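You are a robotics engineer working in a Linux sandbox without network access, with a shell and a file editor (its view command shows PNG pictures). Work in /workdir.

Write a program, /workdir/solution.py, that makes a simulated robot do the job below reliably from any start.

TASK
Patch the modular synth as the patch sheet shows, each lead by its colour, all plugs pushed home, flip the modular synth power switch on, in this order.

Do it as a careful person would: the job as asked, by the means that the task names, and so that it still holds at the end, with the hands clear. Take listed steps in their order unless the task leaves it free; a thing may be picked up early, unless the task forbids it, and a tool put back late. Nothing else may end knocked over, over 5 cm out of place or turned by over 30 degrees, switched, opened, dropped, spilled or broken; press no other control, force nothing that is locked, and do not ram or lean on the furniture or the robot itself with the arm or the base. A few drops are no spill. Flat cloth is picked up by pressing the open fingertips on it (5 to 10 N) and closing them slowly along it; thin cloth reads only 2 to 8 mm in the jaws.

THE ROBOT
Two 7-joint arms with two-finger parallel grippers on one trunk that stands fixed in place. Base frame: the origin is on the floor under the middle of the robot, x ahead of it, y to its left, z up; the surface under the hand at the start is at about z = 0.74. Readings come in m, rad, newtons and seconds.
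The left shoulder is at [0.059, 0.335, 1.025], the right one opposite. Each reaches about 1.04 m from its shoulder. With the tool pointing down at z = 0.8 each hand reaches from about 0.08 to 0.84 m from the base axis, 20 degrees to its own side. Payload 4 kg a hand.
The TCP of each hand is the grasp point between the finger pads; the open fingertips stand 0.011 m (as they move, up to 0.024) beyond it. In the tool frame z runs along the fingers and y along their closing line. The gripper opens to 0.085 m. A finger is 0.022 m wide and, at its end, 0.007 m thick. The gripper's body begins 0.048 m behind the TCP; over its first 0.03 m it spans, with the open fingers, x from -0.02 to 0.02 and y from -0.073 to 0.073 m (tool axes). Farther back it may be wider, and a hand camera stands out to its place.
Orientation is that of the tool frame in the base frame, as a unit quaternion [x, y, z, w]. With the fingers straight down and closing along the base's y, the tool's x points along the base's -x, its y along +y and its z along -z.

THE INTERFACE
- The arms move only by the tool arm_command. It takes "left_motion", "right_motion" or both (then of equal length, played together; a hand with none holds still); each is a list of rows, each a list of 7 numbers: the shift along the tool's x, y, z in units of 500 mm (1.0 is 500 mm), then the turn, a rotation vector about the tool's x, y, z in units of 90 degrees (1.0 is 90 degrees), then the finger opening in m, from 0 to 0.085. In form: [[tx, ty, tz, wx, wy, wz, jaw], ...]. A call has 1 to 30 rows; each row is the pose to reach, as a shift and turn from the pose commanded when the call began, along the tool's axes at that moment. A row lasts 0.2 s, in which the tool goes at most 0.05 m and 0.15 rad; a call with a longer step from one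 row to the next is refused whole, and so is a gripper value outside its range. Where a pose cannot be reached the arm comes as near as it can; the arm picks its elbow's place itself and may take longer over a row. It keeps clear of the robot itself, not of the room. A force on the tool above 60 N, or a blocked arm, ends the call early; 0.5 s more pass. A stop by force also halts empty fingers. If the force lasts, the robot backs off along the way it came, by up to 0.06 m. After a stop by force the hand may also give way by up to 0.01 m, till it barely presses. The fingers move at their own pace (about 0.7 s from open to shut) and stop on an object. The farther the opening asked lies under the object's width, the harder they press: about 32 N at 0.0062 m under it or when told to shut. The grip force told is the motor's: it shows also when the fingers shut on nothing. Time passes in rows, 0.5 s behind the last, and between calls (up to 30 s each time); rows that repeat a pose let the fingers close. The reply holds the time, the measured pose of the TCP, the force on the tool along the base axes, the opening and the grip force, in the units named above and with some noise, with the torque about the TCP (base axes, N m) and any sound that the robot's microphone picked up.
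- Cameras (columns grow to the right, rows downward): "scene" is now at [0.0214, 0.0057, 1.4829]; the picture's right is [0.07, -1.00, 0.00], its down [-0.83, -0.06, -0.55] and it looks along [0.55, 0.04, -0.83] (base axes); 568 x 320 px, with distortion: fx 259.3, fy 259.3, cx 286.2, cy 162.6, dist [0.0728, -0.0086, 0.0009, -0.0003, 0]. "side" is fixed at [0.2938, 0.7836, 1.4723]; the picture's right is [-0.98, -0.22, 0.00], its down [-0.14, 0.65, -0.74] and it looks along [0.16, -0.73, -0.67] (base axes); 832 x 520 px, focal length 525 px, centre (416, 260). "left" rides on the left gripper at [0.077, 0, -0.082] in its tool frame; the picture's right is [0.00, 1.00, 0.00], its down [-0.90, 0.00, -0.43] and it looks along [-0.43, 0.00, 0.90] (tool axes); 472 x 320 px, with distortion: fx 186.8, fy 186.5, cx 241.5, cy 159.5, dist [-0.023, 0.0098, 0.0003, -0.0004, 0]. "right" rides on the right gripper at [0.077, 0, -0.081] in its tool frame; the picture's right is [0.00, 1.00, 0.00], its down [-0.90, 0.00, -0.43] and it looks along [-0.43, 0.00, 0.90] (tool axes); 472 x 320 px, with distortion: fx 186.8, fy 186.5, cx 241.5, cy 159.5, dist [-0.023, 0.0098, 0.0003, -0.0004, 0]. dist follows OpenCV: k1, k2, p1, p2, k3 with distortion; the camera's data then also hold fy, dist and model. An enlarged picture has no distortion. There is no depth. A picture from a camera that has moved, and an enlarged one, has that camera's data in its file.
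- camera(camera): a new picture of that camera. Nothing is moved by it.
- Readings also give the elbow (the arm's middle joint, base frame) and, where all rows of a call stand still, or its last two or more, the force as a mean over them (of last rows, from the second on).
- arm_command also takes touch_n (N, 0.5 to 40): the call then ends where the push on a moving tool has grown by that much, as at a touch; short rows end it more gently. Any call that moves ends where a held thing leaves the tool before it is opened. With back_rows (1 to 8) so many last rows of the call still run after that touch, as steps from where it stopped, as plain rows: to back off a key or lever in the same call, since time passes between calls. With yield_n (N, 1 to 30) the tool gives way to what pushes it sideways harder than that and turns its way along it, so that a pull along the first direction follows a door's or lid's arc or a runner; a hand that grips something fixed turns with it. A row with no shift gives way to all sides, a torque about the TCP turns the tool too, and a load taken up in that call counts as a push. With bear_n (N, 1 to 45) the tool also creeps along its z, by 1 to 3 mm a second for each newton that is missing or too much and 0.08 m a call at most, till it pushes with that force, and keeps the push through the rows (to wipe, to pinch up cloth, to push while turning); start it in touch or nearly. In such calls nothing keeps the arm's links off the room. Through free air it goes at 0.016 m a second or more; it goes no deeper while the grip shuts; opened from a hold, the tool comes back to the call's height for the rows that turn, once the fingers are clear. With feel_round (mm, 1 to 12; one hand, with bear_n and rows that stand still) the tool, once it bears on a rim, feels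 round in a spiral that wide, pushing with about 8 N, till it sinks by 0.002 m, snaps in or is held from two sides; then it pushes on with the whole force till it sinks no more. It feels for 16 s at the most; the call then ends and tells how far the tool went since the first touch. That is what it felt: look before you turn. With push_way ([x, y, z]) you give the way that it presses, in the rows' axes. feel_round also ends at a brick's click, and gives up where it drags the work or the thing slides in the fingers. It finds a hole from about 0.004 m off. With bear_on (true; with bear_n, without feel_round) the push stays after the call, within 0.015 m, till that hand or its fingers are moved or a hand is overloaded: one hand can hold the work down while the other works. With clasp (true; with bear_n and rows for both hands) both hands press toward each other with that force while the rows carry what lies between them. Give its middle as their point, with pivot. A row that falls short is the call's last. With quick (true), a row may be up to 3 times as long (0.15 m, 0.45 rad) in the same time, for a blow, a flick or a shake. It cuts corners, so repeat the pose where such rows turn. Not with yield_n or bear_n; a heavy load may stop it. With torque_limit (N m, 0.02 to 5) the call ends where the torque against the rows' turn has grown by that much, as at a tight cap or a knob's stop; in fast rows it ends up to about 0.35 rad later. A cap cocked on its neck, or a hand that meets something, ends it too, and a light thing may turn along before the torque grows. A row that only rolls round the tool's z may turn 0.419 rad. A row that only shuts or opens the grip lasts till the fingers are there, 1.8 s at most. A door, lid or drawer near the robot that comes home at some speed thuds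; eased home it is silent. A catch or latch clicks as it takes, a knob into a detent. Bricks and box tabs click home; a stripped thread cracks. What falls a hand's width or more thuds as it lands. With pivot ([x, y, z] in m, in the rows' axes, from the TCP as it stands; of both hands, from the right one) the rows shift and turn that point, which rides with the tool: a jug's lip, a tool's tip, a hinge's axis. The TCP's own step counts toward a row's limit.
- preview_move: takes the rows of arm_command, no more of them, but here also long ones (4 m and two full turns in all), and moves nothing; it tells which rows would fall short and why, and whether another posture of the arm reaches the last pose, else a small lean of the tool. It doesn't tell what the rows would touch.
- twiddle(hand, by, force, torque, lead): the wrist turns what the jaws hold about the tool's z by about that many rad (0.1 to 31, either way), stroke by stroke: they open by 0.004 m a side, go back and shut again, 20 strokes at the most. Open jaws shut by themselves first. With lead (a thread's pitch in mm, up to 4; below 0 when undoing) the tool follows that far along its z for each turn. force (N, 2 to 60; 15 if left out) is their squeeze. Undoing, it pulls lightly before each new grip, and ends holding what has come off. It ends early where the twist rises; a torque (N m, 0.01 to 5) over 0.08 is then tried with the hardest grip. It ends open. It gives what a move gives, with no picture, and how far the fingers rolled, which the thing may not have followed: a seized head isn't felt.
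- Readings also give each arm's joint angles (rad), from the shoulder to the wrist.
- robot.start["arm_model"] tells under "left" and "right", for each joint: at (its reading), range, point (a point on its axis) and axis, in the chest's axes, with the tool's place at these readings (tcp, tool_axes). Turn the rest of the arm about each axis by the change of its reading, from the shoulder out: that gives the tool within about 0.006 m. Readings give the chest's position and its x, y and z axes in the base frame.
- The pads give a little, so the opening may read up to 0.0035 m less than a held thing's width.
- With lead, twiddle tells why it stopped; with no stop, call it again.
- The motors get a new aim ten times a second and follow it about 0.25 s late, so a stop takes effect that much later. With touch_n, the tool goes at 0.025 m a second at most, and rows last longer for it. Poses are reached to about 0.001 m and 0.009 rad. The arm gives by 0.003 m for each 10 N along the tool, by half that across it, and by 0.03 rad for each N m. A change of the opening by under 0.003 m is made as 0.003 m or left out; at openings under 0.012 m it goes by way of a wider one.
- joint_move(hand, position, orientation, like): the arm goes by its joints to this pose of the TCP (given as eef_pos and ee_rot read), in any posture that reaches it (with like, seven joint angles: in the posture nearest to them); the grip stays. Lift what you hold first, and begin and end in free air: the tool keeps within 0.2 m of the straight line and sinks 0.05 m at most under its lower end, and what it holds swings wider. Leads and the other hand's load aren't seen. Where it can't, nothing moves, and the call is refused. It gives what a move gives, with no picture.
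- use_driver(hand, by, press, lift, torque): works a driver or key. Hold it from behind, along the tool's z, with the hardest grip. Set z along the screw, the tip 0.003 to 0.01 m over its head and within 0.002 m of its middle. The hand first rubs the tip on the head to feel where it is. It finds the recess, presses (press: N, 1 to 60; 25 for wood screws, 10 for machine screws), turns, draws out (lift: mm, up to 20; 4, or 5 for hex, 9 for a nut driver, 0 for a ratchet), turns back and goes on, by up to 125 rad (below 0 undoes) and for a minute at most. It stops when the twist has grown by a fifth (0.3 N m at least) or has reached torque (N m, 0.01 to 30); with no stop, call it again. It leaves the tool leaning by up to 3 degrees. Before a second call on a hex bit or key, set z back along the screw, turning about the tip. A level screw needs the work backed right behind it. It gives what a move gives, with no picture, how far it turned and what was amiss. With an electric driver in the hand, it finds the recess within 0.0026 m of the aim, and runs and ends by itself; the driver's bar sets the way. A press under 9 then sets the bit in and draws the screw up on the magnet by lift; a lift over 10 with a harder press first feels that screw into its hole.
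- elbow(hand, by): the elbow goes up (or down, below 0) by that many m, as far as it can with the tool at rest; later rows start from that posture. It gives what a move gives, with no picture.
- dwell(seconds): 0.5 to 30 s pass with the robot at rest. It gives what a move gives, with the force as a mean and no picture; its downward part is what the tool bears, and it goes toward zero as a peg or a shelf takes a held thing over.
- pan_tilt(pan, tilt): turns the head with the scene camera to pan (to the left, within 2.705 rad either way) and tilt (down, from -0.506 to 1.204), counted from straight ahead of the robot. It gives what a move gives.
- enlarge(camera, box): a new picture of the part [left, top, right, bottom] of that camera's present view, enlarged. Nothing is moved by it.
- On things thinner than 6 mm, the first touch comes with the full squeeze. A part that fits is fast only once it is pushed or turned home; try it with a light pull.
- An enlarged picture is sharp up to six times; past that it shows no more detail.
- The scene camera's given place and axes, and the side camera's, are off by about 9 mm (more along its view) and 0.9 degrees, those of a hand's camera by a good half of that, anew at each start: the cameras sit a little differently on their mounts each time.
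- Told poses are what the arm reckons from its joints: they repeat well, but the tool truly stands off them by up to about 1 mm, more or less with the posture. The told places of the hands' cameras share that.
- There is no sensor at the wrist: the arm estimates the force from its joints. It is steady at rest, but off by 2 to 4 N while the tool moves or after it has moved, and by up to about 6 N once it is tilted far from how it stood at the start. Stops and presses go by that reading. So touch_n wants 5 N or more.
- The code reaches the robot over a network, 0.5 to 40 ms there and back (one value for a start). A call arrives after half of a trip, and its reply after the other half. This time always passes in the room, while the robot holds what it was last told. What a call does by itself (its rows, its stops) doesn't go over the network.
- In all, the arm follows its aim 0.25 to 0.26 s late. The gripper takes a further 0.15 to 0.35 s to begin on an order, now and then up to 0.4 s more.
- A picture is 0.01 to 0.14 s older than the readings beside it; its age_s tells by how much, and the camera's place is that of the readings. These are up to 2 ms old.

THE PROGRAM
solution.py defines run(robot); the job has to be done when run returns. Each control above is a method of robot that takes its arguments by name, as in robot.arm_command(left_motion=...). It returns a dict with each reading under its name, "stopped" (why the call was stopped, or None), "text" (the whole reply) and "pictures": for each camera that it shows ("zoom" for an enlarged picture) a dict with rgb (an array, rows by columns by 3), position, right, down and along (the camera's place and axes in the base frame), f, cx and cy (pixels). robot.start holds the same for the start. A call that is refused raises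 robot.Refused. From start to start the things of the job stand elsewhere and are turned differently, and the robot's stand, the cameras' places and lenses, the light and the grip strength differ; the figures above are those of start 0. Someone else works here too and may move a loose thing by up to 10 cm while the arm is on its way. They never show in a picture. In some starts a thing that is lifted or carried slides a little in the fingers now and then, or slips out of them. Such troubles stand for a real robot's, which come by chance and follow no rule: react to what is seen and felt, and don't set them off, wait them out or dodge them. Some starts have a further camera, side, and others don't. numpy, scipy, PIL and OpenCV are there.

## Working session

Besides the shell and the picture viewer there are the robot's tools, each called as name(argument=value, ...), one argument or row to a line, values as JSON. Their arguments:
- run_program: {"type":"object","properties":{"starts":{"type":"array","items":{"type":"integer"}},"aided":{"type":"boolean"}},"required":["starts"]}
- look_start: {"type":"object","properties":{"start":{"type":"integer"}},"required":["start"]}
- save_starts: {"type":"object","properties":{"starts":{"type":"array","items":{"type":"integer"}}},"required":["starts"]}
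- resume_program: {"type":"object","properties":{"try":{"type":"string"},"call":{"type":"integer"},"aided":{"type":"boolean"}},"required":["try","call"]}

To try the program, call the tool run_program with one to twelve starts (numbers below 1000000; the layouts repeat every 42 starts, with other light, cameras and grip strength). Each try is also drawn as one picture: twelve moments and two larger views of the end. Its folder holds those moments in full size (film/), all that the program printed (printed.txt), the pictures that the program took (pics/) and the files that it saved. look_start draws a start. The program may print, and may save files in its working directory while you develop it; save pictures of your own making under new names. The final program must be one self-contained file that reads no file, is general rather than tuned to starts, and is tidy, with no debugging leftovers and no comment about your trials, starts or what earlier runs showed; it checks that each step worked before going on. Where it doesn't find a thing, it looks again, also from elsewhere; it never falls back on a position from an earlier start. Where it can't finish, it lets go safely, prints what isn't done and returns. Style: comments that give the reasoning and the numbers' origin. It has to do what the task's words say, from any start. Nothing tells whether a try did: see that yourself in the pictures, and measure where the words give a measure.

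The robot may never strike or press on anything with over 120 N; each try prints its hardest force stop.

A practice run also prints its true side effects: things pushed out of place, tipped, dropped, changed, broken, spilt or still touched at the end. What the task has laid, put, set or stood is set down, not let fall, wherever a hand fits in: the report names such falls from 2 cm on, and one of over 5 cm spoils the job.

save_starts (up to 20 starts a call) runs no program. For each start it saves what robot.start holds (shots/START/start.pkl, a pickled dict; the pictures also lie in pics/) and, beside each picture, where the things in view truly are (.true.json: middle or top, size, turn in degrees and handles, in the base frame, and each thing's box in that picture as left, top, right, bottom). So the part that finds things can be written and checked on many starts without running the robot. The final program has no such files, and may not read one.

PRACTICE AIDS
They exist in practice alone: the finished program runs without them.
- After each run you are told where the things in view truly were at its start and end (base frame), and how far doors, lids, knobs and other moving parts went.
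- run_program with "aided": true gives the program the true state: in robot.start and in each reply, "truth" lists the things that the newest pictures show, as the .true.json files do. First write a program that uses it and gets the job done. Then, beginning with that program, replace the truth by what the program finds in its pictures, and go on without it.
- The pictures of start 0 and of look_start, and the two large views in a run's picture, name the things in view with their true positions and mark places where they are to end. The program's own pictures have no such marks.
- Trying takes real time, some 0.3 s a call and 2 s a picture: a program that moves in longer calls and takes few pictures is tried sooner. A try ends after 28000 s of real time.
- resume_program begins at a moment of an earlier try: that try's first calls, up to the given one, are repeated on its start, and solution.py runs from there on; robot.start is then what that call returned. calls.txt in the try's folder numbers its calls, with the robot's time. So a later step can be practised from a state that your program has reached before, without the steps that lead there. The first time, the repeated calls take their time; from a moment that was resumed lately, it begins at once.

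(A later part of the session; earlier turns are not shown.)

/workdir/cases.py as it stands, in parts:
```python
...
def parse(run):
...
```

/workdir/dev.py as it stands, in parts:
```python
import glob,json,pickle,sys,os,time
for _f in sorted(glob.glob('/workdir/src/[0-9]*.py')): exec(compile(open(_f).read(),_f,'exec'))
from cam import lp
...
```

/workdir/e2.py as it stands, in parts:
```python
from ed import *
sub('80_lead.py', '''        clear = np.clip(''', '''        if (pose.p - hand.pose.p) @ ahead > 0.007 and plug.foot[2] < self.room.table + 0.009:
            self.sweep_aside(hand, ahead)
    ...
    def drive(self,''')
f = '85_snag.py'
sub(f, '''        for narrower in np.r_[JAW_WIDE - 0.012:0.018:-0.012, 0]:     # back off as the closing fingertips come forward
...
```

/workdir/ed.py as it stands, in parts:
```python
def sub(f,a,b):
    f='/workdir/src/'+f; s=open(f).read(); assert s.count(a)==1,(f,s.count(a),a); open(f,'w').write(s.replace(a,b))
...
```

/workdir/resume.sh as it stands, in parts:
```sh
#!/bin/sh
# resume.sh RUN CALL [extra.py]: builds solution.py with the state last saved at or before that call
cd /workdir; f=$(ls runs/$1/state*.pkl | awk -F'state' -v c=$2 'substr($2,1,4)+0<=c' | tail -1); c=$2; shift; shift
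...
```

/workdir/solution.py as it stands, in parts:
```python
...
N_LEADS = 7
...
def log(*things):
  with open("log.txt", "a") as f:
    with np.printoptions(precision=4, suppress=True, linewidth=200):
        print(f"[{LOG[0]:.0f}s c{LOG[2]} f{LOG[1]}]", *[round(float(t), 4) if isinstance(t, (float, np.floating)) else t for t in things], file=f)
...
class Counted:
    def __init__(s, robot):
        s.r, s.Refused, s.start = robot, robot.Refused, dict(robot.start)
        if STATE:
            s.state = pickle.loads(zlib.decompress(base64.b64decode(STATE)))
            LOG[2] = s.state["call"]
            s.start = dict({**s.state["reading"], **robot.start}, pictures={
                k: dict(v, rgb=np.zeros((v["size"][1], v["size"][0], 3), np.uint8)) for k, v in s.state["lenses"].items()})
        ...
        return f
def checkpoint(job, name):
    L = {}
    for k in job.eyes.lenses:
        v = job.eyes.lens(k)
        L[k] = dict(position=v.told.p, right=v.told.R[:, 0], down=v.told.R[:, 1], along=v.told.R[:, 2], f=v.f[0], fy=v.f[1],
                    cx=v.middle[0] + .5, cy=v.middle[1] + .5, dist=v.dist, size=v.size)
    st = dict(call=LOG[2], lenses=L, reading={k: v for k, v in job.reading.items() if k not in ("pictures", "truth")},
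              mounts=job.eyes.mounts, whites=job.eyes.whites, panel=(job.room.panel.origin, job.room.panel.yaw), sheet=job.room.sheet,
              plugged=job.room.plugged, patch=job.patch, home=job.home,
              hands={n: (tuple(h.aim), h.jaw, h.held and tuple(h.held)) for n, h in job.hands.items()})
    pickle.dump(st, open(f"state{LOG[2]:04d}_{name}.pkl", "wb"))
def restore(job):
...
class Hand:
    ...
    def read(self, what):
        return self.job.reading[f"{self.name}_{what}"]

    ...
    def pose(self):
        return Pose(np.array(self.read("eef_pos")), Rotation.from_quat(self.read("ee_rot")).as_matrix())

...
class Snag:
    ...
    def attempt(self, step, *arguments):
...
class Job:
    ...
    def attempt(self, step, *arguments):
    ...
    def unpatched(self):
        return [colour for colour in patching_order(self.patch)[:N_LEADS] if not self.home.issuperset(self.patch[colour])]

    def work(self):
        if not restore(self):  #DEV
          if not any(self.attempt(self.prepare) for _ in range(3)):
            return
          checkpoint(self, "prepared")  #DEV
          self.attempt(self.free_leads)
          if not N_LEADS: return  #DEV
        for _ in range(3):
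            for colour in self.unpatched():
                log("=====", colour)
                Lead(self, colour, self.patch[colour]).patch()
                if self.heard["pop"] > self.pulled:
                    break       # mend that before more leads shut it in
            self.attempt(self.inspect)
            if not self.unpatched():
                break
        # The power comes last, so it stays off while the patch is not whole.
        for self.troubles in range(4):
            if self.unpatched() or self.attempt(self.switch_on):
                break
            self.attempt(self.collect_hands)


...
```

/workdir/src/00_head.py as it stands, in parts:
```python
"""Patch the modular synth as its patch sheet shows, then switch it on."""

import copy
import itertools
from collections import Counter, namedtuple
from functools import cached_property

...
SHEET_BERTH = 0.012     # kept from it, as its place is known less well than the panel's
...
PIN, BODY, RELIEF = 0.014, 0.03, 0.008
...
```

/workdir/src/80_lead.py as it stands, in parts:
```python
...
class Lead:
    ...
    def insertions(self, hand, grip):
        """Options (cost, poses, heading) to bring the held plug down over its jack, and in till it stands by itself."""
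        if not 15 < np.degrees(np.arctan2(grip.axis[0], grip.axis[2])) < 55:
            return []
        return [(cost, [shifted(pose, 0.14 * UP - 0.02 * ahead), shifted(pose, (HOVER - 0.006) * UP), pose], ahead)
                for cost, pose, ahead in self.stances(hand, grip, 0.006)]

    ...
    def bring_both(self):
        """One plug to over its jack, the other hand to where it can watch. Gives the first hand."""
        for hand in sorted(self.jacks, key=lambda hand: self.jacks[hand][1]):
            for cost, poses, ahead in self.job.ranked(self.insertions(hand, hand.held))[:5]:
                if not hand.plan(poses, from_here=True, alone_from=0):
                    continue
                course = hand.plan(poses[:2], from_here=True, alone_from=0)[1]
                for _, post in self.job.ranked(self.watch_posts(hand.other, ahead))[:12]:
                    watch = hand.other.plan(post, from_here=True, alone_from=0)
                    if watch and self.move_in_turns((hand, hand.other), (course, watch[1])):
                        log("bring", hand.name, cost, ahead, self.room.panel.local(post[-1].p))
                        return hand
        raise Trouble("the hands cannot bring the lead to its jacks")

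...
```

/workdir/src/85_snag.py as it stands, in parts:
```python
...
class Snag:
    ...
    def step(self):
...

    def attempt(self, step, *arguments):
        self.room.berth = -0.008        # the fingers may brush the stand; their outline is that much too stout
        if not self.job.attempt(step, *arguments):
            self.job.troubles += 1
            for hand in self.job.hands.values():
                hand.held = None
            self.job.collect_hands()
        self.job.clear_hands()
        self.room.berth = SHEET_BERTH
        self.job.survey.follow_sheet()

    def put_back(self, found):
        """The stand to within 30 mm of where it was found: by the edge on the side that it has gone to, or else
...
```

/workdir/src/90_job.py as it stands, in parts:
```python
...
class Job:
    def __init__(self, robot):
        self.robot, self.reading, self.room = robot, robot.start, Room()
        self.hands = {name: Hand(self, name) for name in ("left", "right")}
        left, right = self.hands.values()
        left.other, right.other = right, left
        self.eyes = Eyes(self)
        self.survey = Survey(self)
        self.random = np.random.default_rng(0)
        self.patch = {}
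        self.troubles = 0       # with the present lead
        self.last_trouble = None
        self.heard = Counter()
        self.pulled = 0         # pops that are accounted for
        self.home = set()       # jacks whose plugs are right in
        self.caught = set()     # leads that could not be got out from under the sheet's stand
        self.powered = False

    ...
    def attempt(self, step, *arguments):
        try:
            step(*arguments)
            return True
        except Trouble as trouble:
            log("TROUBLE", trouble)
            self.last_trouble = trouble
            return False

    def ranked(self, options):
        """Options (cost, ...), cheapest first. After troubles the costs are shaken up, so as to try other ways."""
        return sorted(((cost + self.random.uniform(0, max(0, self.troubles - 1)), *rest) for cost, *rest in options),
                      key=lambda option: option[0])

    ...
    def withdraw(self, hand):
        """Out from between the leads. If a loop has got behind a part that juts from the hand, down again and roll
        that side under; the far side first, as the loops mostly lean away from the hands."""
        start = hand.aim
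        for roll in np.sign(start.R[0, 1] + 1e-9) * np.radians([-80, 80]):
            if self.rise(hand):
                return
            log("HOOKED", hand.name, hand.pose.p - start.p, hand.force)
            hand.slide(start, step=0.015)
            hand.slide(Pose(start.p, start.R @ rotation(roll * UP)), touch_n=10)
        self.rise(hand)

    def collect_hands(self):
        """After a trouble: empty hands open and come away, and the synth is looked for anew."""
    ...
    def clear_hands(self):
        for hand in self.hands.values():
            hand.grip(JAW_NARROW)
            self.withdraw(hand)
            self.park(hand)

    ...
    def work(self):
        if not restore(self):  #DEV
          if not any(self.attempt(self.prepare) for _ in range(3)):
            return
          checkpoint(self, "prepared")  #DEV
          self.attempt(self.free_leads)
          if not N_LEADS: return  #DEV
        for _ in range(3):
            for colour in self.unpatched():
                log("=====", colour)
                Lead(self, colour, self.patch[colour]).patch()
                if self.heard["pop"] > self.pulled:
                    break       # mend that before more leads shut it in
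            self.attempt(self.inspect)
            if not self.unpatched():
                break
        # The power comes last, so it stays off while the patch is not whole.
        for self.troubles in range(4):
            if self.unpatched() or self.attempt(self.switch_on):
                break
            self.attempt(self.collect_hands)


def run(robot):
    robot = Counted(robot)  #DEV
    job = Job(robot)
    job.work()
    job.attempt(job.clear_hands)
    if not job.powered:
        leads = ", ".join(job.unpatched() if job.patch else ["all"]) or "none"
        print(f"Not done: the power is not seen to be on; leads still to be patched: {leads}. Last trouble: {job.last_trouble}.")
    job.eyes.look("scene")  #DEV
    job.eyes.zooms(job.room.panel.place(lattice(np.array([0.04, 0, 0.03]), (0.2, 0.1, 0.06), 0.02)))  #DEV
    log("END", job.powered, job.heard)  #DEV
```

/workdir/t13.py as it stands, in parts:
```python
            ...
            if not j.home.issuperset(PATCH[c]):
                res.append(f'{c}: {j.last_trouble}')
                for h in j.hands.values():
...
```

```bash
cd /workdir && cat > tidy.py <<'E'
# tidy.py: builds the final solution.py from src/ without the development parts
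import ast,glob,re,sys,collections
src=''.join(open(f).read().rstrip('\n')+'\n\n\n' for f in sorted(glob.glob('src/[0-9]*.py')) if '05_dev' not in f)
src=src.replace('[:N_LEADS]','')
src=src.replace('''        if not restore(self):  #DEV
          if not any(self.attempt(self.prepare) for _ in range(3)):
            return
          checkpoint(self, "prepared")  #DEV
          self.attempt(self.free_leads)
          if not N_LEADS: return  #DEV
''','''        if not any(self.attempt(self.prepare) for _ in range(3)):
            return
        self.attempt(self.free_leads)
''')
lines=src.split('\n'); drop=set()
for n in ast.walk(ast.parse(src)):
    if isinstance(n,ast.Expr) and isinstance(n.value,ast.Call) and getattr(n.value.func,'id','') in('log','shot','checkpoint'):
        drop|=set(range(n.lineno-1,n.end_lineno))
drop|={i for i,l in enumerate(lines) if '#DEV' in l}
out='\n'.join(l for i,l in enumerate(lines) if i not in drop)
out=re.sub(r'\n{4,}','\n\n\n',out).rstrip('\n')+'\n'
T=ast.parse(out)
open(sys.argv[1] if sys.argv[1:] else 'solution.py','w').write(out)
# unused names
loads=collections.Counter(n.id for n in ast.walk(T) if isinstance(n,ast.Name) and isinstance(n.ctx,ast.Load))
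attrs=collections.Counter(n.attr for n in ast.walk(T) if isinstance(n,ast.Attribute) and isinstance(n.ctx,ast.Load))
import builtins
defined=set(dir(builtins))
for n in ast.walk(T):
    if isinstance(n,(ast.FunctionDef,ast.ClassDef)):
        defined.add(n.name)
        if not loads[n.name] and not attrs[n.name] and n.name not in('run','__init__'): print('unused def',n.name)
    if isinstance(n,ast.Name) and isinstance(n.ctx,ast.Store): defined.add(n.id)
    if isinstance(n,ast.arg): defined.add(n.arg)
    if isinstance(n,ast.ExceptHandler) and n.name: defined.add(n.name)
    if isinstance(n,ast.alias):
        defined.add(n.asname or n.name)
        if not loads[n.asname or n.name]: print('unused import',n.name)
    if isinstance(n,ast.Attribute) and isinstance(n.ctx,ast.Store) and not attrs[n.attr]: print('unused attr',n.attr,n.lineno)
print('undefined',set(loads)-defined)
for n in T.body:
    if isinstance(n,ast.Assign):
        for m in ast.walk(n):
            if isinstance(m,ast.Name) and isinstance(m.ctx,ast.Store) and not loads[m.id]: print('unused const',m.id)
for f in ast.walk(T):
    if isinstance(f,ast.FunctionDef):
        L={n.id for n in ast.walk(f) if isinstance(n,ast.Name) and isinstance(n.ctx,ast.Load)}
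        S={n.id for n in ast.walk(f) if isinstance(n,ast.Name) and isinstance(n.ctx,ast.Store)}|{a.arg for a in f.args.args}
        if S-L-{'_','self'}: print('unused in',f.name,S-L-{'_','self'})
print(len(out.split('\n')),'lines; longest',max(map(len,out.split('\n'))), '; over 140:',sum(len(l)>140 for l in out.split('\n')))
E
python3 tidy.py v/final.py; sed -n '/^def norm/,/^# ---.* one hand/p' v/final.py
```

```text
unused import linear_sum_assignment
unused def on_level
undefined set()
unused const RELIEF
unused in bring_both {'cost'}
2606 lines; longest 146 ; over 140: 8
def norm(v):
    return np.linalg.norm(v, axis=-1)


def unit(v):
    v = np.asarray(v, float)
    return v / np.maximum(norm(v), 1e-12)[..., None]


def wrapped(angle):
    return (angle + np.pi) % (2 * np.pi) - np.pi


def rotation(vector):
    return Rotation.from_rotvec(np.array(vector, float)).as_matrix()


def turn_of(matrix):
    return Rotation.from_matrix(matrix).as_rotvec()


def orthonormal(matrix):
    return Rotation.from_matrix(matrix).as_matrix()


def level(heading):
    return np.array([np.cos(heading), np.sin(heading), 0.0])


def frame(z, x):
    """Axes with the given z and an x as near to the given one as can be."""
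    z = unit(z)
    x = unit(x - z * (z @ x))
    return np.stack([x, np.cross(z, x), z], 1)


def attitude(heading, tilt):
    """Tool axes with the camera behind the fingers as seen along the heading, and the fingers
    swung from straight down towards the heading by tilt (above 0 the camera is the low side)."""
    ahead = level(heading)
    return frame(np.sin(tilt) * ahead - np.cos(tilt) * UP, -np.cos(tilt) * ahead - np.sin(tilt) * UP)


def shifted(pose, by):
    return Pose(pose.p + by, pose.R)


def turned(pose, turn, hub):
    return Pose(hub + rotation(turn) @ (pose.p - hub), rotation(turn) @ pose.R)


def between(a, b, share):
    return Pose(a.p + share * (b.p - a.p), a.R @ rotation(share * turn_of(a.R.T @ b.R)))


# ---------------------------------------------------------------- kinematics

def turns(axis, angles):
    """Rotation matrices about one unit axis, for an array of angles."""
    k = np.cross(np.eye(3), axis)
    a = np.asarray(angles)[..., None, None]
    return np.eye(3) + np.sin(a) * k + (1 - np.cos(a)) * (k @ k)


def zyz(m):
    """Both sets of z-y-z Euler angles of the matrices m."""
    a = np.arctan2(m[:, 1, 2], m[:, 0, 2])
    b = np.arccos(np.clip(m[:, 2, 2], -1, 1))
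    c = np.arctan2(m[:, 2, 1], -m[:, 2, 0])
    return np.stack([a, b, c], 1), np.stack([a + np.pi, -b, c + np.pi], 1)


class Chain:
    """One arm's kinematics, from robot.start["arm_model"]."""

    def __init__(self, model, chest, chest_axes):
        self.at = np.array(model["at"])
        self.low, self.high = np.array(model["range"]).T
        self.points = chest + np.array(model["point"]) @ chest_axes
        self.axes = unit(np.array(model["axis"]) @ chest_axes)
        self.tcp = chest + np.array(model["tcp"]) @ chest_axes
        self.tool = orthonormal((np.array(model["tool_axes"]) @ chest_axes).T)
        # At all-zero readings the arm points straight up; that gives its lengths and each joint's sense.
        tcp, self.tool0, points, axes = (a[0] for a in self.forward(np.zeros((1, 7))))
        self.sense = np.sign(axes[np.arange(7), [2, 1, 2, 1, 2, 1, 2]])
        self.shoulder = np.array([*points[0, :2], points[1, 2]])
        self.upper, self.fore, self.hand = np.diff([*points[[1, 3, 5], 2], tcp[2]])

    def forward(self, q):
        """TCP, tool axes, joint points and joint axes for each row of q."""
        rot = np.tile(np.eye(3), (len(q), 1, 1))
        shift = np.zeros((len(q), 3))
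        points, axes = [], []
        for point, axis, angle in zip(self.points, self.axes, (q - self.at).T):
            points.append(rot @ point + shift)
            axes.append(rot @ axis)
            rot = rot @ turns(axis, angle)
            shift = points[-1] - rot @ point
        return rot @ self.tcp + shift, rot @ self.tool, np.stack(points, 1), np.stack(axes, 1)

    def margin(self, q):
        return np.minimum(q - self.low, self.high - q).min(-1)

    def postures(self, pose):
        """Joint angles that reach the pose, for elbows swung every 9 degrees and both wrist flips."""
        reach = pose.p - self.hand * pose.R[:, 2] - self.shoulder
        d = norm(reach)
        bend = (d * d - self.upper ** 2 - self.fore ** 2) / (2 * self.upper * self.fore)
        if abs(bend) > 0.99:
            return np.zeros((0, 7))
        bend = np.arccos(bend)
        n = reach / d
        top = unit(UP - n * n[2])
        swing = np.radians(np.arange(-90, 91, 9))[:, None]
        along = (d * d + self.upper ** 2 - self.fore ** 2) / (2 * d)
        elbow = along * n + np.sqrt(self.upper ** 2 - along ** 2) * (np.cos(swing) * top + np.sin(swing) * np.cross(n, top))
        z = unit(elbow)
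        y = unit(np.cross(z, reach - elbow))
        upper = np.stack([np.cross(y, z), y, z], -1)
        wrist = (upper @ turns(np.eye(3)[1], bend)).transpose(0, 2, 1) @ pose.R @ self.tool0.T
        q = np.vstack([np.c_[s, np.full(len(s), bend), w] for s in zyz(upper) for w in zyz(wrist)])
        q = wrapped(q * self.sense)
        q = q[self.margin(q) > -0.05]
        # The links are set off sideways by some 12 mm, which the closed form leaves out: polish by Newton steps.
        for _ in range(4):
            if not len(q):
                return q
            p, rot, points, axes = self.forward(q)
            miss = np.c_[pose.p - p, 0.5 * np.cross(rot, pose.R, axis=-2).sum(-1)]
            jac = np.concatenate([np.cross(axes, p[:, None] - points), axes], -1)
            q = q + (jac @ np.linalg.solve(jac.transpose(0, 2, 1) @ jac + 1e-5 * np.eye(6), miss[..., None]))[..., 0]
        return q[(norm(miss) < 0.002) & (self.margin(q) > JOINT_MARGIN)]


# ---------------------------------------------------------------- obstacles and routes

class Panel:
    """Where the synth's front panel lies."""

    def __init__(self, origin, yaw):
        self.origin, self.yaw = np.array(origin), yaw
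        self.axes = np.array([level(yaw - np.pi / 2), level(yaw), UP])

    def place(self, uvw):
        return self.origin + np.asarray(uvw) @ self.axes

    def local(self, points):
        return (points - self.origin) @ self.axes.T

    def jack(self, jack):
        column, row = jack
        return self.place([(column - 2) * PITCH, ROWS[row], 0.001])


def box_distance(points, low, high):
    out = np.maximum(np.asarray(low) - points, points - np.asarray(high))
    return norm(np.maximum(out, 0)) + np.minimum(out.max(-1), 0)


def post_distance(points, foot, height, radius):
    rel = points - foot
    rel[..., 2] -= np.clip(rel[..., 2], 0, height - radius)
    return norm(rel) - radius


def fingertip(gap):
    """How far the fingertips stand beyond the TCP: they swing on 57.5 mm links, from 11 mm (open) to 24 mm."""
    return np.sqrt(0.0575 ** 2 - (gap / 2 - 0.0057) ** 2) - 0.033


FINGER_BALLS = 10


def hand_balls(gap):
    """The hand's outline as balls (x, y, z, radius) in tool axes; the first FINGER_BALLS are the fingers."""
    h, tip = gap / 2, fingertip(gap)
    paired = [(x, h + 0.007, tip - back, 0.007) for x in (-0.004, 0.004) for back in (0.007, 0.019)]
    paired += [(0, h + 0.006, tip - 0.033, 0.012), (0, h + 0.022, tip - 0.049, 0.013),
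               (0, 0.038 + 0.58 * h, -0.045 - 0.4 * h, 0.012), (0, 0.053 + 0.15 * h, -0.066 - 0.5 * h, 0.013),
               (0, 0.012 + h / 2, -0.045, 0.02), (0, 0.025, -0.08, 0.024), (0.06, 0.026, -0.152, 0.025)]
    single = [(0, 0, -z, 0.041) for z in (0.125, 0.165, 0.21, 0.26)]
    single += [(-0.043, 0, -0.097, 0.022), (0.083, 0, -0.099, 0.021), (0.055, 0, -0.113, 0.012), (0.06, 0, -0.152, 0.025)]
    return np.array([(x, side * y, z, r) for x, y, z, r in paired for side in (1, -1)] + single)


def hand_outline(p, rot, gap):
    balls = hand_balls(gap)
    return p[:, None] + balls[:, :3] @ rot.transpose(0, 2, 1), balls[:, 3]


def arm_outline(chain, q, gap):
    """Middles and radii of balls round hand, forearm and upper arm, for each row of q."""
    p, rot, joints, _ = chain.forward(q)
    middles, radii = hand_outline(p, rot, gap)
    share = np.linspace(0, 1, 7)[:-1, None]
    links = [joints[:, a, None] * (1 - share) + joints[:, b, None] * share for a, b in ((5, 3), (3, 1))]
    return np.concatenate([middles, *links], 1), np.r_[radii, np.full(12, 0.058)]


class Room:
    """What the arms must keep off."""

    def __init__(self):
        self.panel = None
        self.sheet = None       # (middle of the lower edge, axes: along it, up its face, out of its face)
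        self.plugged = {}       # jack -> colour
        self.dangling = None    # the tip of a plug that hangs from a hand
        self.berth = SHEET_BERTH

    @property
    def table(self):
        return TABLE_Z if self.panel is None else self.panel.origin[2] - PANEL_HEIGHT

    def clearance(self, middles, radii, loops=False, skip=None):
        """Least room round each set of balls. Fingers may come down to the table. With loops, the air
        that leads arch or hang through counts too; skip is what is meant to be touched: a jack's plug or the sheet."""
        room = middles[..., 2] - self.table
        room[:, :FINGER_BALLS] += 0.02
        room = np.minimum(room, post_distance(middles, (0, 0, TABLE_Z), 0.85, 0.07))    # the head's mast
        for side in (-1, 1):                                                            # the arms' pedestals
            room[:, :-9] = np.minimum(room[:, :-9], post_distance(middles[:, :-9], (0.06, 0.33 * side, TABLE_Z), 0.35, 0.065))
        if self.panel is not None:
            local = self.panel.local(middles)
            room = np.min([room, *(box_distance(local, *box) for box in CASE)], 0)
            posts = [((c - 2) * PITCH, KNOB_V, KNOB_HEIGHT + 0.004, KNOB_RADIUS) for c in range(6)]
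            posts += [((c - 2) * PITCH, ROWS[r], 0.042, 0.006) for c, r in self.plugged if (c, r) != skip]
            posts += [(ROCKER[0], ROCKER[1] + v, 0.017, 0.011) for v in (-0.009, 0.009)]
            for u, v, height, radius in posts:
                room = np.minimum(room, post_distance(local, (u, v, 0), height, radius))
            if loops and self.plugged:
                room = np.minimum(room, box_distance(local, (-0.15, -0.08, 0), (0.21, 0.12, 0.16)))
        if loops and self.dangling is not None:
            room = np.minimum(room, post_distance(middles, self.dangling, 0.3, 0.012))
        if self.sheet is not None:
            local = (middles - self.sheet[0]) @ self.sheet[1].T
            stand = box_distance(local, (-SHEET[0] / 2, 0, -0.2), (SHEET[0] / 2, SHEET[1], 0))
            room = np.minimum(room, stand + (0.012 if skip == "sheet" else -self.berth))
        return (room - radii).min(-1)


def apart(middles, radii, other_middles, other_radii):
    """Least distance from each set of balls to one other set."""
    gaps = cdist(middles.reshape(-1, 3), other_middles) - other_radii
    return (gaps.min(1).reshape(len(middles), len(radii)) - radii).min(-1)


def strain(chain, q, load):
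    """What speaks against a posture: joints near their ends, a low elbow, a straight wrist or shoulder,
    and a long lever for a heavy load in the given direction, since the wrist's joints give way at 9 N m."""
    tcp, _, joints, axes = chain.forward(q)
    lever = abs((np.cross(tcp[:, None] - joints, load) * axes).sum(-1))[:, 4:6].max(1)
    return (6 * np.maximum(0, 0.3 - chain.margin(q)) + 5 * np.maximum(0, 1.22 - joints[:, 3, 2]) + 40 * np.maximum(0, lever - 0.22)
            + 3 * np.maximum(0, 0.45 - q[:, 3]) + 2 * np.maximum(0, 0.25 - abs(q[:, 5])) + 2 * np.maximum(0, 0.2 - abs(q[:, 1])))


def steps_through(poses):
    """The poses with others put in, 6 cm or 0.3 rad apart at most, and where the given ones stand in that list."""
    steps, marks = [poses[0]], [0]
    for a, b in zip(poses, poses[1:]):
        n = int(max(norm(b.p - a.p) / 0.06, norm(turn_of(a.R.T @ b.R)) / 0.3)) + 1
        steps += [between(a, b, k / n) for k in range(1, n + 1)]
        marks.append(len(steps) - 1)
    return steps, marks


def thread(chain, steps, free, load, first, first_cost=None):
    """Cheapest run of postures through the steps that begins with one of first (dynamic programming).
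    free(q, k) tells which postures are clear at step k. Gives (cost, postures), or None."""
    cost = np.zeros(len(first)) if first_cost is None else first_cost
    layers, links = [first], []
    for k, pose in enumerate(steps[1:], 1):
        before, q = layers[-1], chain.postures(pose)
        if not len(q) or not len(before):
            return None
        q = q[free(q, k)]
        travel = norm(q[None] - before[:, None])
        i, j = np.nonzero(travel < 1.8)
        if not len(i):
            return None
        # Two postures follow one another only if the tool stays on its way half way between them.
        half = between(steps[k - 1], pose, 0.5)
        p, rot = chain.forward((before[i] + q[j]) / 2)[:2]
        keep = (norm(p - half.p) < 0.012) & ((rot * half.R).sum((1, 2)) > 2.99)
        total = np.full(travel.shape, np.inf)
        total[i[keep], j[keep]] = (cost[:, None] + 0.3 * travel + 0.3 * travel ** 2)[i[keep], j[keep]]
        alive = np.isfinite(total.min(0))
        if not alive.any():
            return None
        layers.append(q[alive])
        links.append(total.argmin(0)[alive])
        cost = total.min(0)[alive] + strain(chain, q[alive], load) * (1.0 if k == len(steps) - 1 else 0.15)
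    if not len(cost):
        return None
    index = [int(cost.argmin())]
    for link in links[::-1]:
        index.append(link[index[-1]])
    return cost.min(), np.array([layer[i] for layer, i in zip(layers, index[::-1])])


# ---------------------------------------------------------------- one hand
```

```bash
cd /workdir && grep -n "on_level\|linear_sum\|RELIEF" src/*.py; sed -n '/^# ---.* \(a \)\?\(view\|pictures\|camera\)/,/^# ---.* the survey/p' v/final.py | grep -nE '#|"""' | cut -c1-190; sed -n '/^class Sight/,/^# ---.* one lead/p' v/final.py
```

```text
src/00_head.py:11:from scipy.optimize import least_squares, linear_sum_assignment
src/00_head.py:40:PIN, BODY, RELIEF = 0.014, 0.03, 0.008
src/50_view.py:39:    def on_level(self, pixels, z):
1:# ---------------------------------------------------------------- pictures
4:    """A picture with its camera. mount is the error of that camera's told pose (shift and turn, own axes),
5:    white the colour that it gives to the white face plates."""
13:        self.middle = np.array([picture["cx"], picture["cy"]]) - 0.5     # array indices count pixel middles
48:        """The image's values at a 2-d array of points in the room; 0 outside the picture."""
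52:        """Red against green and yellow against blue, as logarithms: free of brightness and colour cast."""
57:        """Mark what lies behind the solid with these corners as unknown."""
66:        """For each colour, from 0 to 1 at each pixel: is it nearer to that than to any other, to the backdrops and to grey?"""
74:        """The mask, and at 0.7 what may be that colour in the shade: upright faces get less of the warm lamp
75:        than the panel does, so that pink passes for purple and orange for wood. In the dark all tints fade."""
86:        """Logarithms of the colours, with brightness counting for a third: facets and shadows differ mostly in that."""
91:        """The edges at that blur (pixels): their normals as vectors of the doubled angle, of length 1 where they are plain."""
93:        down, right = np.gradient(smooth * 2.5 * blur, axis=(0, 1))     # so scaled, a step reads as its height
98:        """Pixels a metre."""
103:    """Distance from a colour, which gloss may wash out and shade may deepen by a quarter."""
111:                           for part in np.array_split(pixels, len(pixels) // 30000 + 1)])     # OpenCV's limit on rows
115:    """Along each normal, within reach pixels, the place where the image falls most steeply, and that slope."""
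128:    """Misses for a least-squares fit in which those far beyond slack (false edges) hardly count."""
139:# ---------------------------------------------------------------- the panel
142:    """Rough place of the panel, from its stripes of three white and three dark plates; None if not in view.
143:    With near, only places within that shift and that turn (degrees) of the given panel count."""
147:    # The white plates are about twice as bright as the dark ones; gloss and shadows take from that at close range.
166:    """Points on the rims of the white plates and the way out of the plate there, in panel axes."""
175:    """The plates' rims as the view shows them, sought within reach (m): their points, pixels and normals."""
190:    """Fit the panel to the rims in the views, and with it the errors of the cameras named in mounts; the plays
191:    (m) say how far each may be off. Gives the panel, the mounts and the share of rim points that agree."""
217:# ---------------------------------------------------------------- the patch sheet
220:    """Along the sheet, up its face and out of its face."""
226:    """Sheet coordinates of shares of its width and height."""
237:    """Rough place of the sheet: a pale oblong of its size that stands on the table and faces the robot."""
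254:    """Fit the sheet's place, yaw and lean to its rims."""
273:    """{colour: its two jacks}, from the coloured discs (7 mm in radius) on the drawing's jacks.
274:    None unless each jack is plainly blank or coloured, and each colour turns up twice."""
284:            # Print is paler than the leads' plastic, so the hue alone decides.
292:# ---------------------------------------------------------------- plugs
295:    """A plug's foot and the way its pin points."""
310:# Spots round a plug as (along, aside, weight), in mm: its colour fills the body and runs on into the cable,
311:# but lies neither beside the body nor round the pin.
316:# Points of its outline as (along, aside, over), in m: the body's sides, the cable's sleeve, and the foot's rim,
317:# which bulges "over" the axis where the plug is seen aslant. The pin's sides come last.
327:    """Points on the outline of a plug (or of many) as this camera sees it, and the way out of the outline there."""
336:    """What one view tells of plugs of one colour near a point. Strict about the colour where other leads' plugs
337:    could be taken for them; lenient where the place alone rules those out."""
342:        # A facet (4.6 mm) that mirrors a lamp loses its colour: fill such gaps in.
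352:        """How well each plug matches the colours: above 1 for a clear one."""
354:        # Over a plug's length the lens is as good as linear.
360:        """How much of each plug's outline lies on an edge of the right direction, with the plug's colour inside
361:        the body and not inside the pin: over 0.4 for a clear one. What is hidden counts a little."""
370:        """The plug's outline as the view shows it, sought within reach (m): pixels, normals, and which are plain.
371:        Of the edges near a point the one counts that is strong, near, and has the plug's colour inside it."""
389:        """Where the view shows the pin: how far along, and the pixel and normal of its middle line there; None if it is
390:        not plain. Bare metal may be lighter or darker than its backdrop, so a pair of edges of either sense will do."""
397:        trials = np.array(list(itertools.product(np.arange(-8, 9) * 0.0001, np.arange(-40, 41) * 0.0001)))  # at foot, at tip
408:    """Fit a plug to its outline in the views; known gives further misses, in units of their tolerance.
409:    Gives the plug and the number of outline points (of 38) that agree in each view."""
411:    # Blur and facets make a plug look up to 0.5 mm slimmer or stouter. So that this is not taken for distance,
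412:    # each view has two unknowns for it: one for the foot's end and one for the cable's.
421:        """In units of what an edge is good for: 0.2 mm and half a pixel."""
432:        # The pin's line rests on 38 edge points, so it is good for a third of what one of them is.
447:    """The best few Finds round these middles and axes, which are sifted by colour, judged by colour and outline,
449:    the plug that is most like the given one wins."""
471:        # The grid is coarse enough for a near miss to come first, so its rivals are fitted too.
490:    """Points of a regular grid round the middle."""
496:    """Directions about 12 degrees apart within that many degrees of the axis."""
503:# ---------------------------------------------------------------- looking
506:    """The three cameras that every start has, with what has been learnt of their errors."""
524:        """The camera's geometry (no new picture) with its hand at the pose, or as it stands."""
533:        """An enlarged picture that takes in the points, at most six times, as no more detail comes beyond that."""
542:        """Enlarged pictures from all cameras that look at the middle of the points."""
550:        """The tool's pose, with these axes, from which its camera looks straight at the target."""
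568:# ---------------------------------------------------------------- the survey
class Sight:
    """Finds the plugs of one colour: lying, dangling, in the fingers and in a jack."""

    def __init__(self, job, colour):
        self.job, self.eyes, self.room, self.colour = job, job.eyes, job.room, colour

    def lying(self, view, near, half, axes, count=1):
        """Finds at the height of near and with the slope of the axes, which is what lets one camera do."""
        def on_its_level(plug):
            return [(plug.at(-BODY / 2)[2] - near[2]) / 0.0003, (plug.axis[2] - axes[0, 2]) / 0.02]

        return find_plugs([view], self.colour, lattice(near, (*half, 0), 0.0025), axes, on_its_level, count, strict=True)

    def in_space(self, views, near, half, step, axes, **how):
        """Finds anywhere in a box on which two of the views agree."""
        found = find_plugs(views, self.colour, lattice(near, half, step), axes, **how) if len(views) > 1 else []
        return [find for find in found if find.score > 0.44 and sorted(find.agree)[-2] >= 14]

    def crowding(self, view, plug):
        """The share of the table beside the plug, where the fingers come down, that leads take up.
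        Seen aslant, the plug itself covers it up to 10 mm from its axis."""
        beside = 0.001 * np.r_[-20:-7:2, 8:21:2]
        spots = plug.at(np.linspace(-BODY, 0, 12)[:, None, None]) + beside[:, None] * np.cross(plug.axis, UP)
        return sum((view.sample(spots, view.masks[colour]) * (abs(beside) > 0.011 * (colour == self.colour))).mean() for colour in COLOURS)

    def on_table(self, camera, places):
        """Plugs flat on the table round these places (u, v), as (score, crowding, plug). A clear view gives
        a plug over 0.6; cables, wooden blocks and the sheet's drawing come to 0.5."""
        found = []
        for u, v in places:
            near = self.room.panel.place([u, v, PLUG_RADIUS - PANEL_HEIGHT])
            view = self.eyes.zoom(camera, lattice(near, (0.12, 0.2, 0), 0.04))
            found += [(score, self.crowding(view, plug), plug) for score, plug, agree in self.lying(view, near, (0.17, 0.24), flat_axes(), 3)
                      if score > 0.57 and agree[0] >= 20 and not self.eyes.behind_arm(view, plug.foot)]     # the gripper has bluish glints
        return found

    def over_synth(self):
        """Plugs that have come down on the synth or on other leads, from the head and both parked hands."""
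        found = []
        for u in (-0.17, 0.05, 0.27):
            near, half = self.room.panel.place([u, 0.02, 0.025]), (0.19, 0.125, 0.085)
            views = self.eyes.zooms(lattice(near, (0.15, 0.1, 0.05), 0.05))
            found += [(score, 0, plug) for score, plug, _ in self.in_space(views, near, half, 0.004, axes_round(UP, 180), count=3, strict=True)
                      if score > 0.5]
        return found

    def find_loose(self):
        """The lead's plugs as (crowding, plug). After a trouble it may lie anywhere, so it is sought more widely."""
        for hand in self.job.hands.values():
            self.job.park(hand)
        self.job.survey.follow_synth()
        self.job.survey.follow_sheet()
        found = self.on_table("scene", itertools.product((-0.28, 0.05, 0.38), (-0.13, 0.15)))
        if self.job.troubles or not found:
            # The head takes a raised plug for one further off on the table.
            head = self.eyes.lens("scene")
            raised = [item for item in self.over_synth() if item[2].at(-BODY / 2)[2] > self.room.table + 0.009]
            found = raised + [item for item in found if all(norm(head.project(item[2].foot) - head.project(plug.foot)) > 6
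                                                            for _, _, plug in raised)]
        for hand in self.job.hands.values():
            if not found:
                u = 0.05 - 0.3 * hand.side
                target = self.room.panel.place([u, 0.02, -PANEL_HEIGHT])
                hand.fly_to([self.eyes.facing(hand, target, attitude(0, np.radians(tilt)), 0.45) for tilt in (-10, 5, -25)])
                found = self.on_table(hand.name, [(u, -0.13), (u, 0.15)])
        plugs = []
        for _, crowding, plug in sorted(found, key=lambda item: -item[0]):
            if all(norm(plug.at(-BODY / 2) - other.at(-BODY / 2)) > 0.01 for _, other in plugs):
                plugs.append((crowding, plug))
        if not plugs:
            raise Trouble("the lead is not to be seen")
        return plugs[:2]

    def look_again(self, hand, plug):
        """The lying plug, as the hand's own camera sees it."""
        axes = turns(UP, np.radians(np.arange(-15, 16, 5))) @ plug.axis
        found = self.lying(self.eyes.zoom(hand.name, plug.surroundings(0.05)), plug.at(-BODY / 2), (0.025, 0.025), axes)
        if not found or found[0].score < 0.45:
            raise Trouble("the plug is not where it was")
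        return found[0].plug

    def dangling(self, cameras, near, half):
        """The hanging plug, sought in that box and, unless it is clear there, in one twice as big:
        it may swing, and the cable's curl may hold it up level."""
        found = []
        for half in np.outer((1, 2), half):
            views = [self.eyes.zoom(camera, lattice(near, half + 0.03, 0.01)) for camera in cameras if self.eyes.lens(camera).shows(near, 10)]
            found += self.in_space(views, near, half, 0.002 + half.max() / 40, axes_round(-UP, 110))
            if found and found[0].score > 0.5:
                break
        return max(found, key=lambda find: find.score).plug if found else None

    def settled(self, cameras, plug):
        """The dangling plug, once two looks find it in the same place."""
        near, plug = plug.at(-BODY / 2), None
        for _ in range(6):
            before, plug = plug, self.dangling(cameras, near, (0.03,) * 3)
            if plug and before and norm(plug.foot - before.foot) < 0.0025:
                return plug
            self.job.call("dwell", seconds=0.6 if plug and not before else 2.0)
        raise Trouble("the dangling plug is not to be seen at rest")

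    def in_hand(self, hand, cameras, mounts):
        """Measure the held plug, which lies in the plane between the pads, but may have slid or turned in it.
        Tells whether it was plain to see."""
        hand.check_hold()
        pose, was = hand.pose, hand.held
        around = was.to_room(pose).surroundings(0.03)
        views = [self.eyes.zoom(camera, around) for camera in cameras if self.eyes.lens(camera).shows(around.mean(0), 10)]
        for view in views:
            view.remount(mounts[view.camera])
            aside = (view.p - pose.p) @ pose.R[:, 1]
            if abs(aside) > 0.015:      # the nearer finger hides part of it; 2 mm are added for the arm's error
                finger = itertools.product((-0.013, 0.013), np.sign(aside) * np.array([PLUG_RADIUS, 0.013]), (-0.04, 0.027))
                view.hide(pose.p + np.array(list(finger)) @ pose.R.T)

        def between_pads(plug):
            # What the views cannot tell (one camera alone sees no depth) stays as it was.
            grip = plug.to_tool(pose)
            return [grip.at(-BODY / 2)[1] / 0.0015, grip.axis[1] / 0.02, *(grip.foot - was.foot) / 0.005, *(grip.axis - was.axis) / 0.15]

        middles = lattice(np.array([0, 0, 0.022]), (0.02, 0.002, 0.02), (0.002, 0.001, 0.002))
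        axes = flat_axes(5)[:, [0, 2, 1]]
        found = find_plugs(views, self.colour, pose.p + middles @ pose.R.T, axes[axes @ was.axis > 0.4] @ pose.R.T,
                           between_pads, like=was.to_room(pose))
        plain = bool(found) and found[0].score > 0.37 and max(found[0].agree) >= 16
        if plain:
            hand.held = found[0].plug.to_tool(pose)
        return plain

    def check_grip(self, hand):
        return self.in_hand(hand, (hand.name, "scene"), self.eyes.mounts)

    def standing(self, views, jack):
        """How high this lead's plug stands in the jack, as each view has it that shows it plainly."""
        mouth = self.room.panel.jack(jack)
        middles = lattice(mouth + (BODY / 2 + 0.005) * UP, (0.001, 0.001, 0.007), 0.001)

        def upright(plug):
            return [*(plug.foot - mouth)[:2] / 0.0007, *plug.axis[:2] / 0.02]

        found = [find for view in views for find in find_plugs([view], self.colour, middles, -UP[None], upright, like=Plug(mouth, -UP))]
        return [plug.foot[2] - mouth[2] for score, plug, agree in found if score > 0.45 and agree[0] >= 20]


# ---------------------------------------------------------------- one lead
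```

```bash
cd /workdir && cp -r src src_v11 && sed -n 36,46p src/50_view.py && grep -n "trials" src/*.py | cut -c1-170 && python3 - <<'E'
from ed import *
import re
sub('00_head.py','least_squares, linear_sum_assignment','least_squares')
sub('00_head.py','PIN, BODY, RELIEF = 0.014, 0.03, 0.008','PIN, BODY = 0.014, 0.03')
sub('00_head.py','"""Patch the modular synth as its patch sheet shows, then switch it on."""','''"""Patch the modular synth as its patch sheet shows, then switch it on.

The cameras are calibrated on the synth's own panel, and the sheet is read. Lead by lead, one hand lifts a plug and the
other catches the one that dangles; each then pushes its plug home, guided by both hand cameras, till it is heard to
snap. The plugs are inspected, the rocker is pressed, and the power lamp is checked. Lengths are in m, forces in N.
"""''')
sub('80_lead.py','''            for cost, poses, ahead in self.job.ranked(self.insertions(hand, hand.held))[:5]:''','''            for _, poses, ahead in self.job.ranked(self.insertions(hand, hand.held))[:5]:''')
sub('80_lead.py','log("bring", hand.name, cost, ahead','log("bring", hand.name, 0.0, ahead')
s=open('src/60_plug.py').read(); open('src/60_plug.py','w').write(re.sub(r'\btrials\b','guesses',s))
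s=open('src/50_view.py').read(); s2=re.sub(r'    def on_level\(self.*?\n\n','',s,count=1,flags=re.S); open('src/50_view.py','w').write(s2)
sub('85_snag.py','''        if not self.job.attempt(step, *arguments):
            self.job.troubles += 1
            for hand in self.job.hands.values():
                hand.held = None
            self.job.collect_hands()
        self.job.clear_hands()
        self.room.berth = SHEET_BERTH
''','''        try:
            if not self.job.attempt(step, *arguments):
                self.job.troubles += 1
                for hand in self.job.hands.values():
                    hand.held = None
                self.job.collect_hands()
            self.job.clear_hands()
        finally:
            self.room.berth = SHEET_BERTH
''')
sub('90_job.py','''    def attempt(self, step, *arguments):
        try:
            step(*arguments)
            return True
        except Trouble as trouble:
            log("TROUBLE", trouble)
''','''    def tell(self, news):
        print(f"{self.reading['time_s']:.0f} s: {news}")

    def attempt(self, step, *arguments):
        """Tells whether the step worked. A picture that gives a fit nothing to go by is a trouble like any other."""
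        try:
            step(*arguments)
            return True
        except (Trouble, ValueError, cv2.error) as trouble:
            log("TROUBLE", trouble)
            self.tell(trouble)
''')
sub('90_job.py','''            log("HOOKED", hand.name, hand.pose.p - start.p, hand.force)
''','''            log("HOOKED", hand.name, hand.pose.p - start.p, hand.force)
            self.tell(f"something holds the {hand.name} hand down")
''')
sub('90_job.py','''                log("=====", colour)
''','''                log("=====", colour)
                self.tell(f"patching {colour}")
''')
sub('90_job.py','''    if not job.powered:
''','''    if job.powered:
        job.tell("all leads are patched and the power is on")
    else:
''')
sub('90_job.py','''        self.last_trouble = None
''','')
sub('90_job.py','''            self.last_trouble = trouble
''','')
sub('90_job.py','''        print(f"Not done: the power is not seen to be on; leads still to be patched: {leads}. Last trouble: {job.last_trouble}.")''','''        job.tell(f"not done: the power is not seen to be on; leads still to be patched: {leads}")''')
E
diff src_v11/50_view.py src/50_view.py; sed -i 's/{j.last_trouble}/x/' t13.py; python3 tidy.py && ./build.sh && timeout 200 python3 t13.py q 5 | cut -c1-200; python3 tidy.py; sed -n '/^class Job/,$p' solution.py | tail -42; awk 'length>140' solution.py | cut -c1-60; python3 -c "
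import numpy as np; s=np.random.default_rng().integers(1000,10**6,12); print(s.tolist(), (s%42).tolist())"
```

```text
        flat = cv2.undistortPoints(flat, np.eye(3), self.dist).reshape(pixels.shape)
        return unit(np.concatenate([flat, np.ones_like(flat[..., :1])], -1) @ self.R.T)

    def on_level(self, pixels, z):
        rays = self.ray(pixels)
        return self.p + rays * (z - self.p[2]) / rays[..., 2:]

    def shows(self, points, border=0):
        pixels = self.project(points)
        return ((pixels >= border) & (pixels <= self.size - 1 - border)).all(-1) & (self.depth(points) > 0.02)

src/60_plug.py:106:        trials = np.array(list(itertools.product(np.arange(-8, 9) * 0.0001, np.arange(-40, 41) * 0.0001)))  # at foot, at tip
src/60_plug.py:107:        lines = trials[:, 0] + (trials[:, 1] - trials[:, 0]) * along / PIN
39,42d38
<     def on_level(self, pixels, z):
<         rays = self.ray(pixels)
<         return self.p + rays * (z - self.p[2]) / rays[..., 2:]
< 
unused def ray
undefined set()
2616 lines; longest 146 ; over 140: 8
5 [0.58 0.13] sim 484 calls 312 cpu 21 short 0 swap 0 round 2 nowatch 0 skew 0 pinned 0 tr  
unused def ray
undefined set()
2616 lines; longest 146 ; over 140: 8
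        hand.trace(planned[1])
        hand.nudge(-0.013 * UP, touch_n=6)
        hand.drive(-UP, hand.pose.p[2] - planned[2][1][1].p[2] + 0.026, 45, "click")
        hand.slide(planned[2][1][1])
        self.withdraw(hand)
        self.park(hand)
        if not self.survey.lamp_lit():
            raise Trouble("the power lamp is not lit")
        self.powered = True

    def unpatched(self):
        return [colour for colour in patching_order(self.patch) if not self.home.issuperset(self.patch[colour])]

    def work(self):
        if not any(self.attempt(self.prepare) for _ in range(3)):
            return
        self.attempt(self.free_leads)
        for _ in range(3):
            for colour in self.unpatched():
                self.tell(f"patching {colour}")
                Lead(self, colour, self.patch[colour]).patch()
                if self.heard["pop"] > self.pulled:
                    break       # mend that before more leads shut it in
            self.attempt(self.inspect)
            if not self.unpatched():
                break
        # The power comes last, so it stays off while the patch is not whole.
        for self.troubles in range(4):
            if self.unpatched() or self.attempt(self.switch_on):
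                break
            self.attempt(self.collect_hands)


def run(robot):
    job = Job(robot)
    job.work()
    job.attempt(job.clear_hands)
    if job.powered:
        job.tell("all leads are patched and the power is on")
    else:
        leads = ", ".join(job.unpatched() if job.patch else ["all"]) or "none"
        job.tell(f"not done: the power is not seen to be on; leads still to be patched: {leads}")
    play = np.r_[panel_play, panel_play, min(lift_play, pane
            found += [(score, self.crowding(view, plug), plu
            found += [(score, 0, plug) for score, plug, _ in
            views = [self.eyes.zoom(camera, lattice(near, ha
        options += [(cost + 1.7 + 10 * far, [pose_for(Plug(s
        it high and wide, where there is room, and end low: 
        """Those of the stops that leave room for the puller
                poses = [shifted(pose, 0.08 * UP), shifted(p
[535599, 555363, 566254, 272420, 117593, 816068, 179893, 231682, 661582, 927793, 778085, 907905] [15, 39, 10, 8, 35, 8, 7, 10, 40, 13, 35, 33]
```

```bash
cd /workdir && python3 - <<'E'
import re
s=open('src/50_view.py').read(); s2=re.sub(r'    def ray\(self.*?\n\n','',s,count=1,flags=re.S); open('src/50_view.py','w').write(s2)
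E
diff src_v11/50_view.py src/50_view.py; python3 tidy.py; python3 -c "import solution"; grep -nE "log\(\"|DEV|pickle|open\(" solution.py; cp solution.py v/final_069.py
```

```text
33,42d32
<     def ray(self, pixels):
<         pixels = np.asarray(pixels, float)
<         flat = ((pixels - self.middle) / self.f).reshape(-1, 1, 2)
<         flat = cv2.undistortPoints(flat, np.eye(3), self.dist).reshape(pixels.shape)
<         return unit(np.concatenate([flat, np.ones_like(flat[..., :1])], -1) @ self.R.T)
< 
<     def on_level(self, pixels, z):
<         rays = self.ray(pixels)
<         return self.p + rays * (z - self.p[2]) / rays[..., 2:]
< 
undefined set()
2610 lines; longest 146 ; over 140: 8
```

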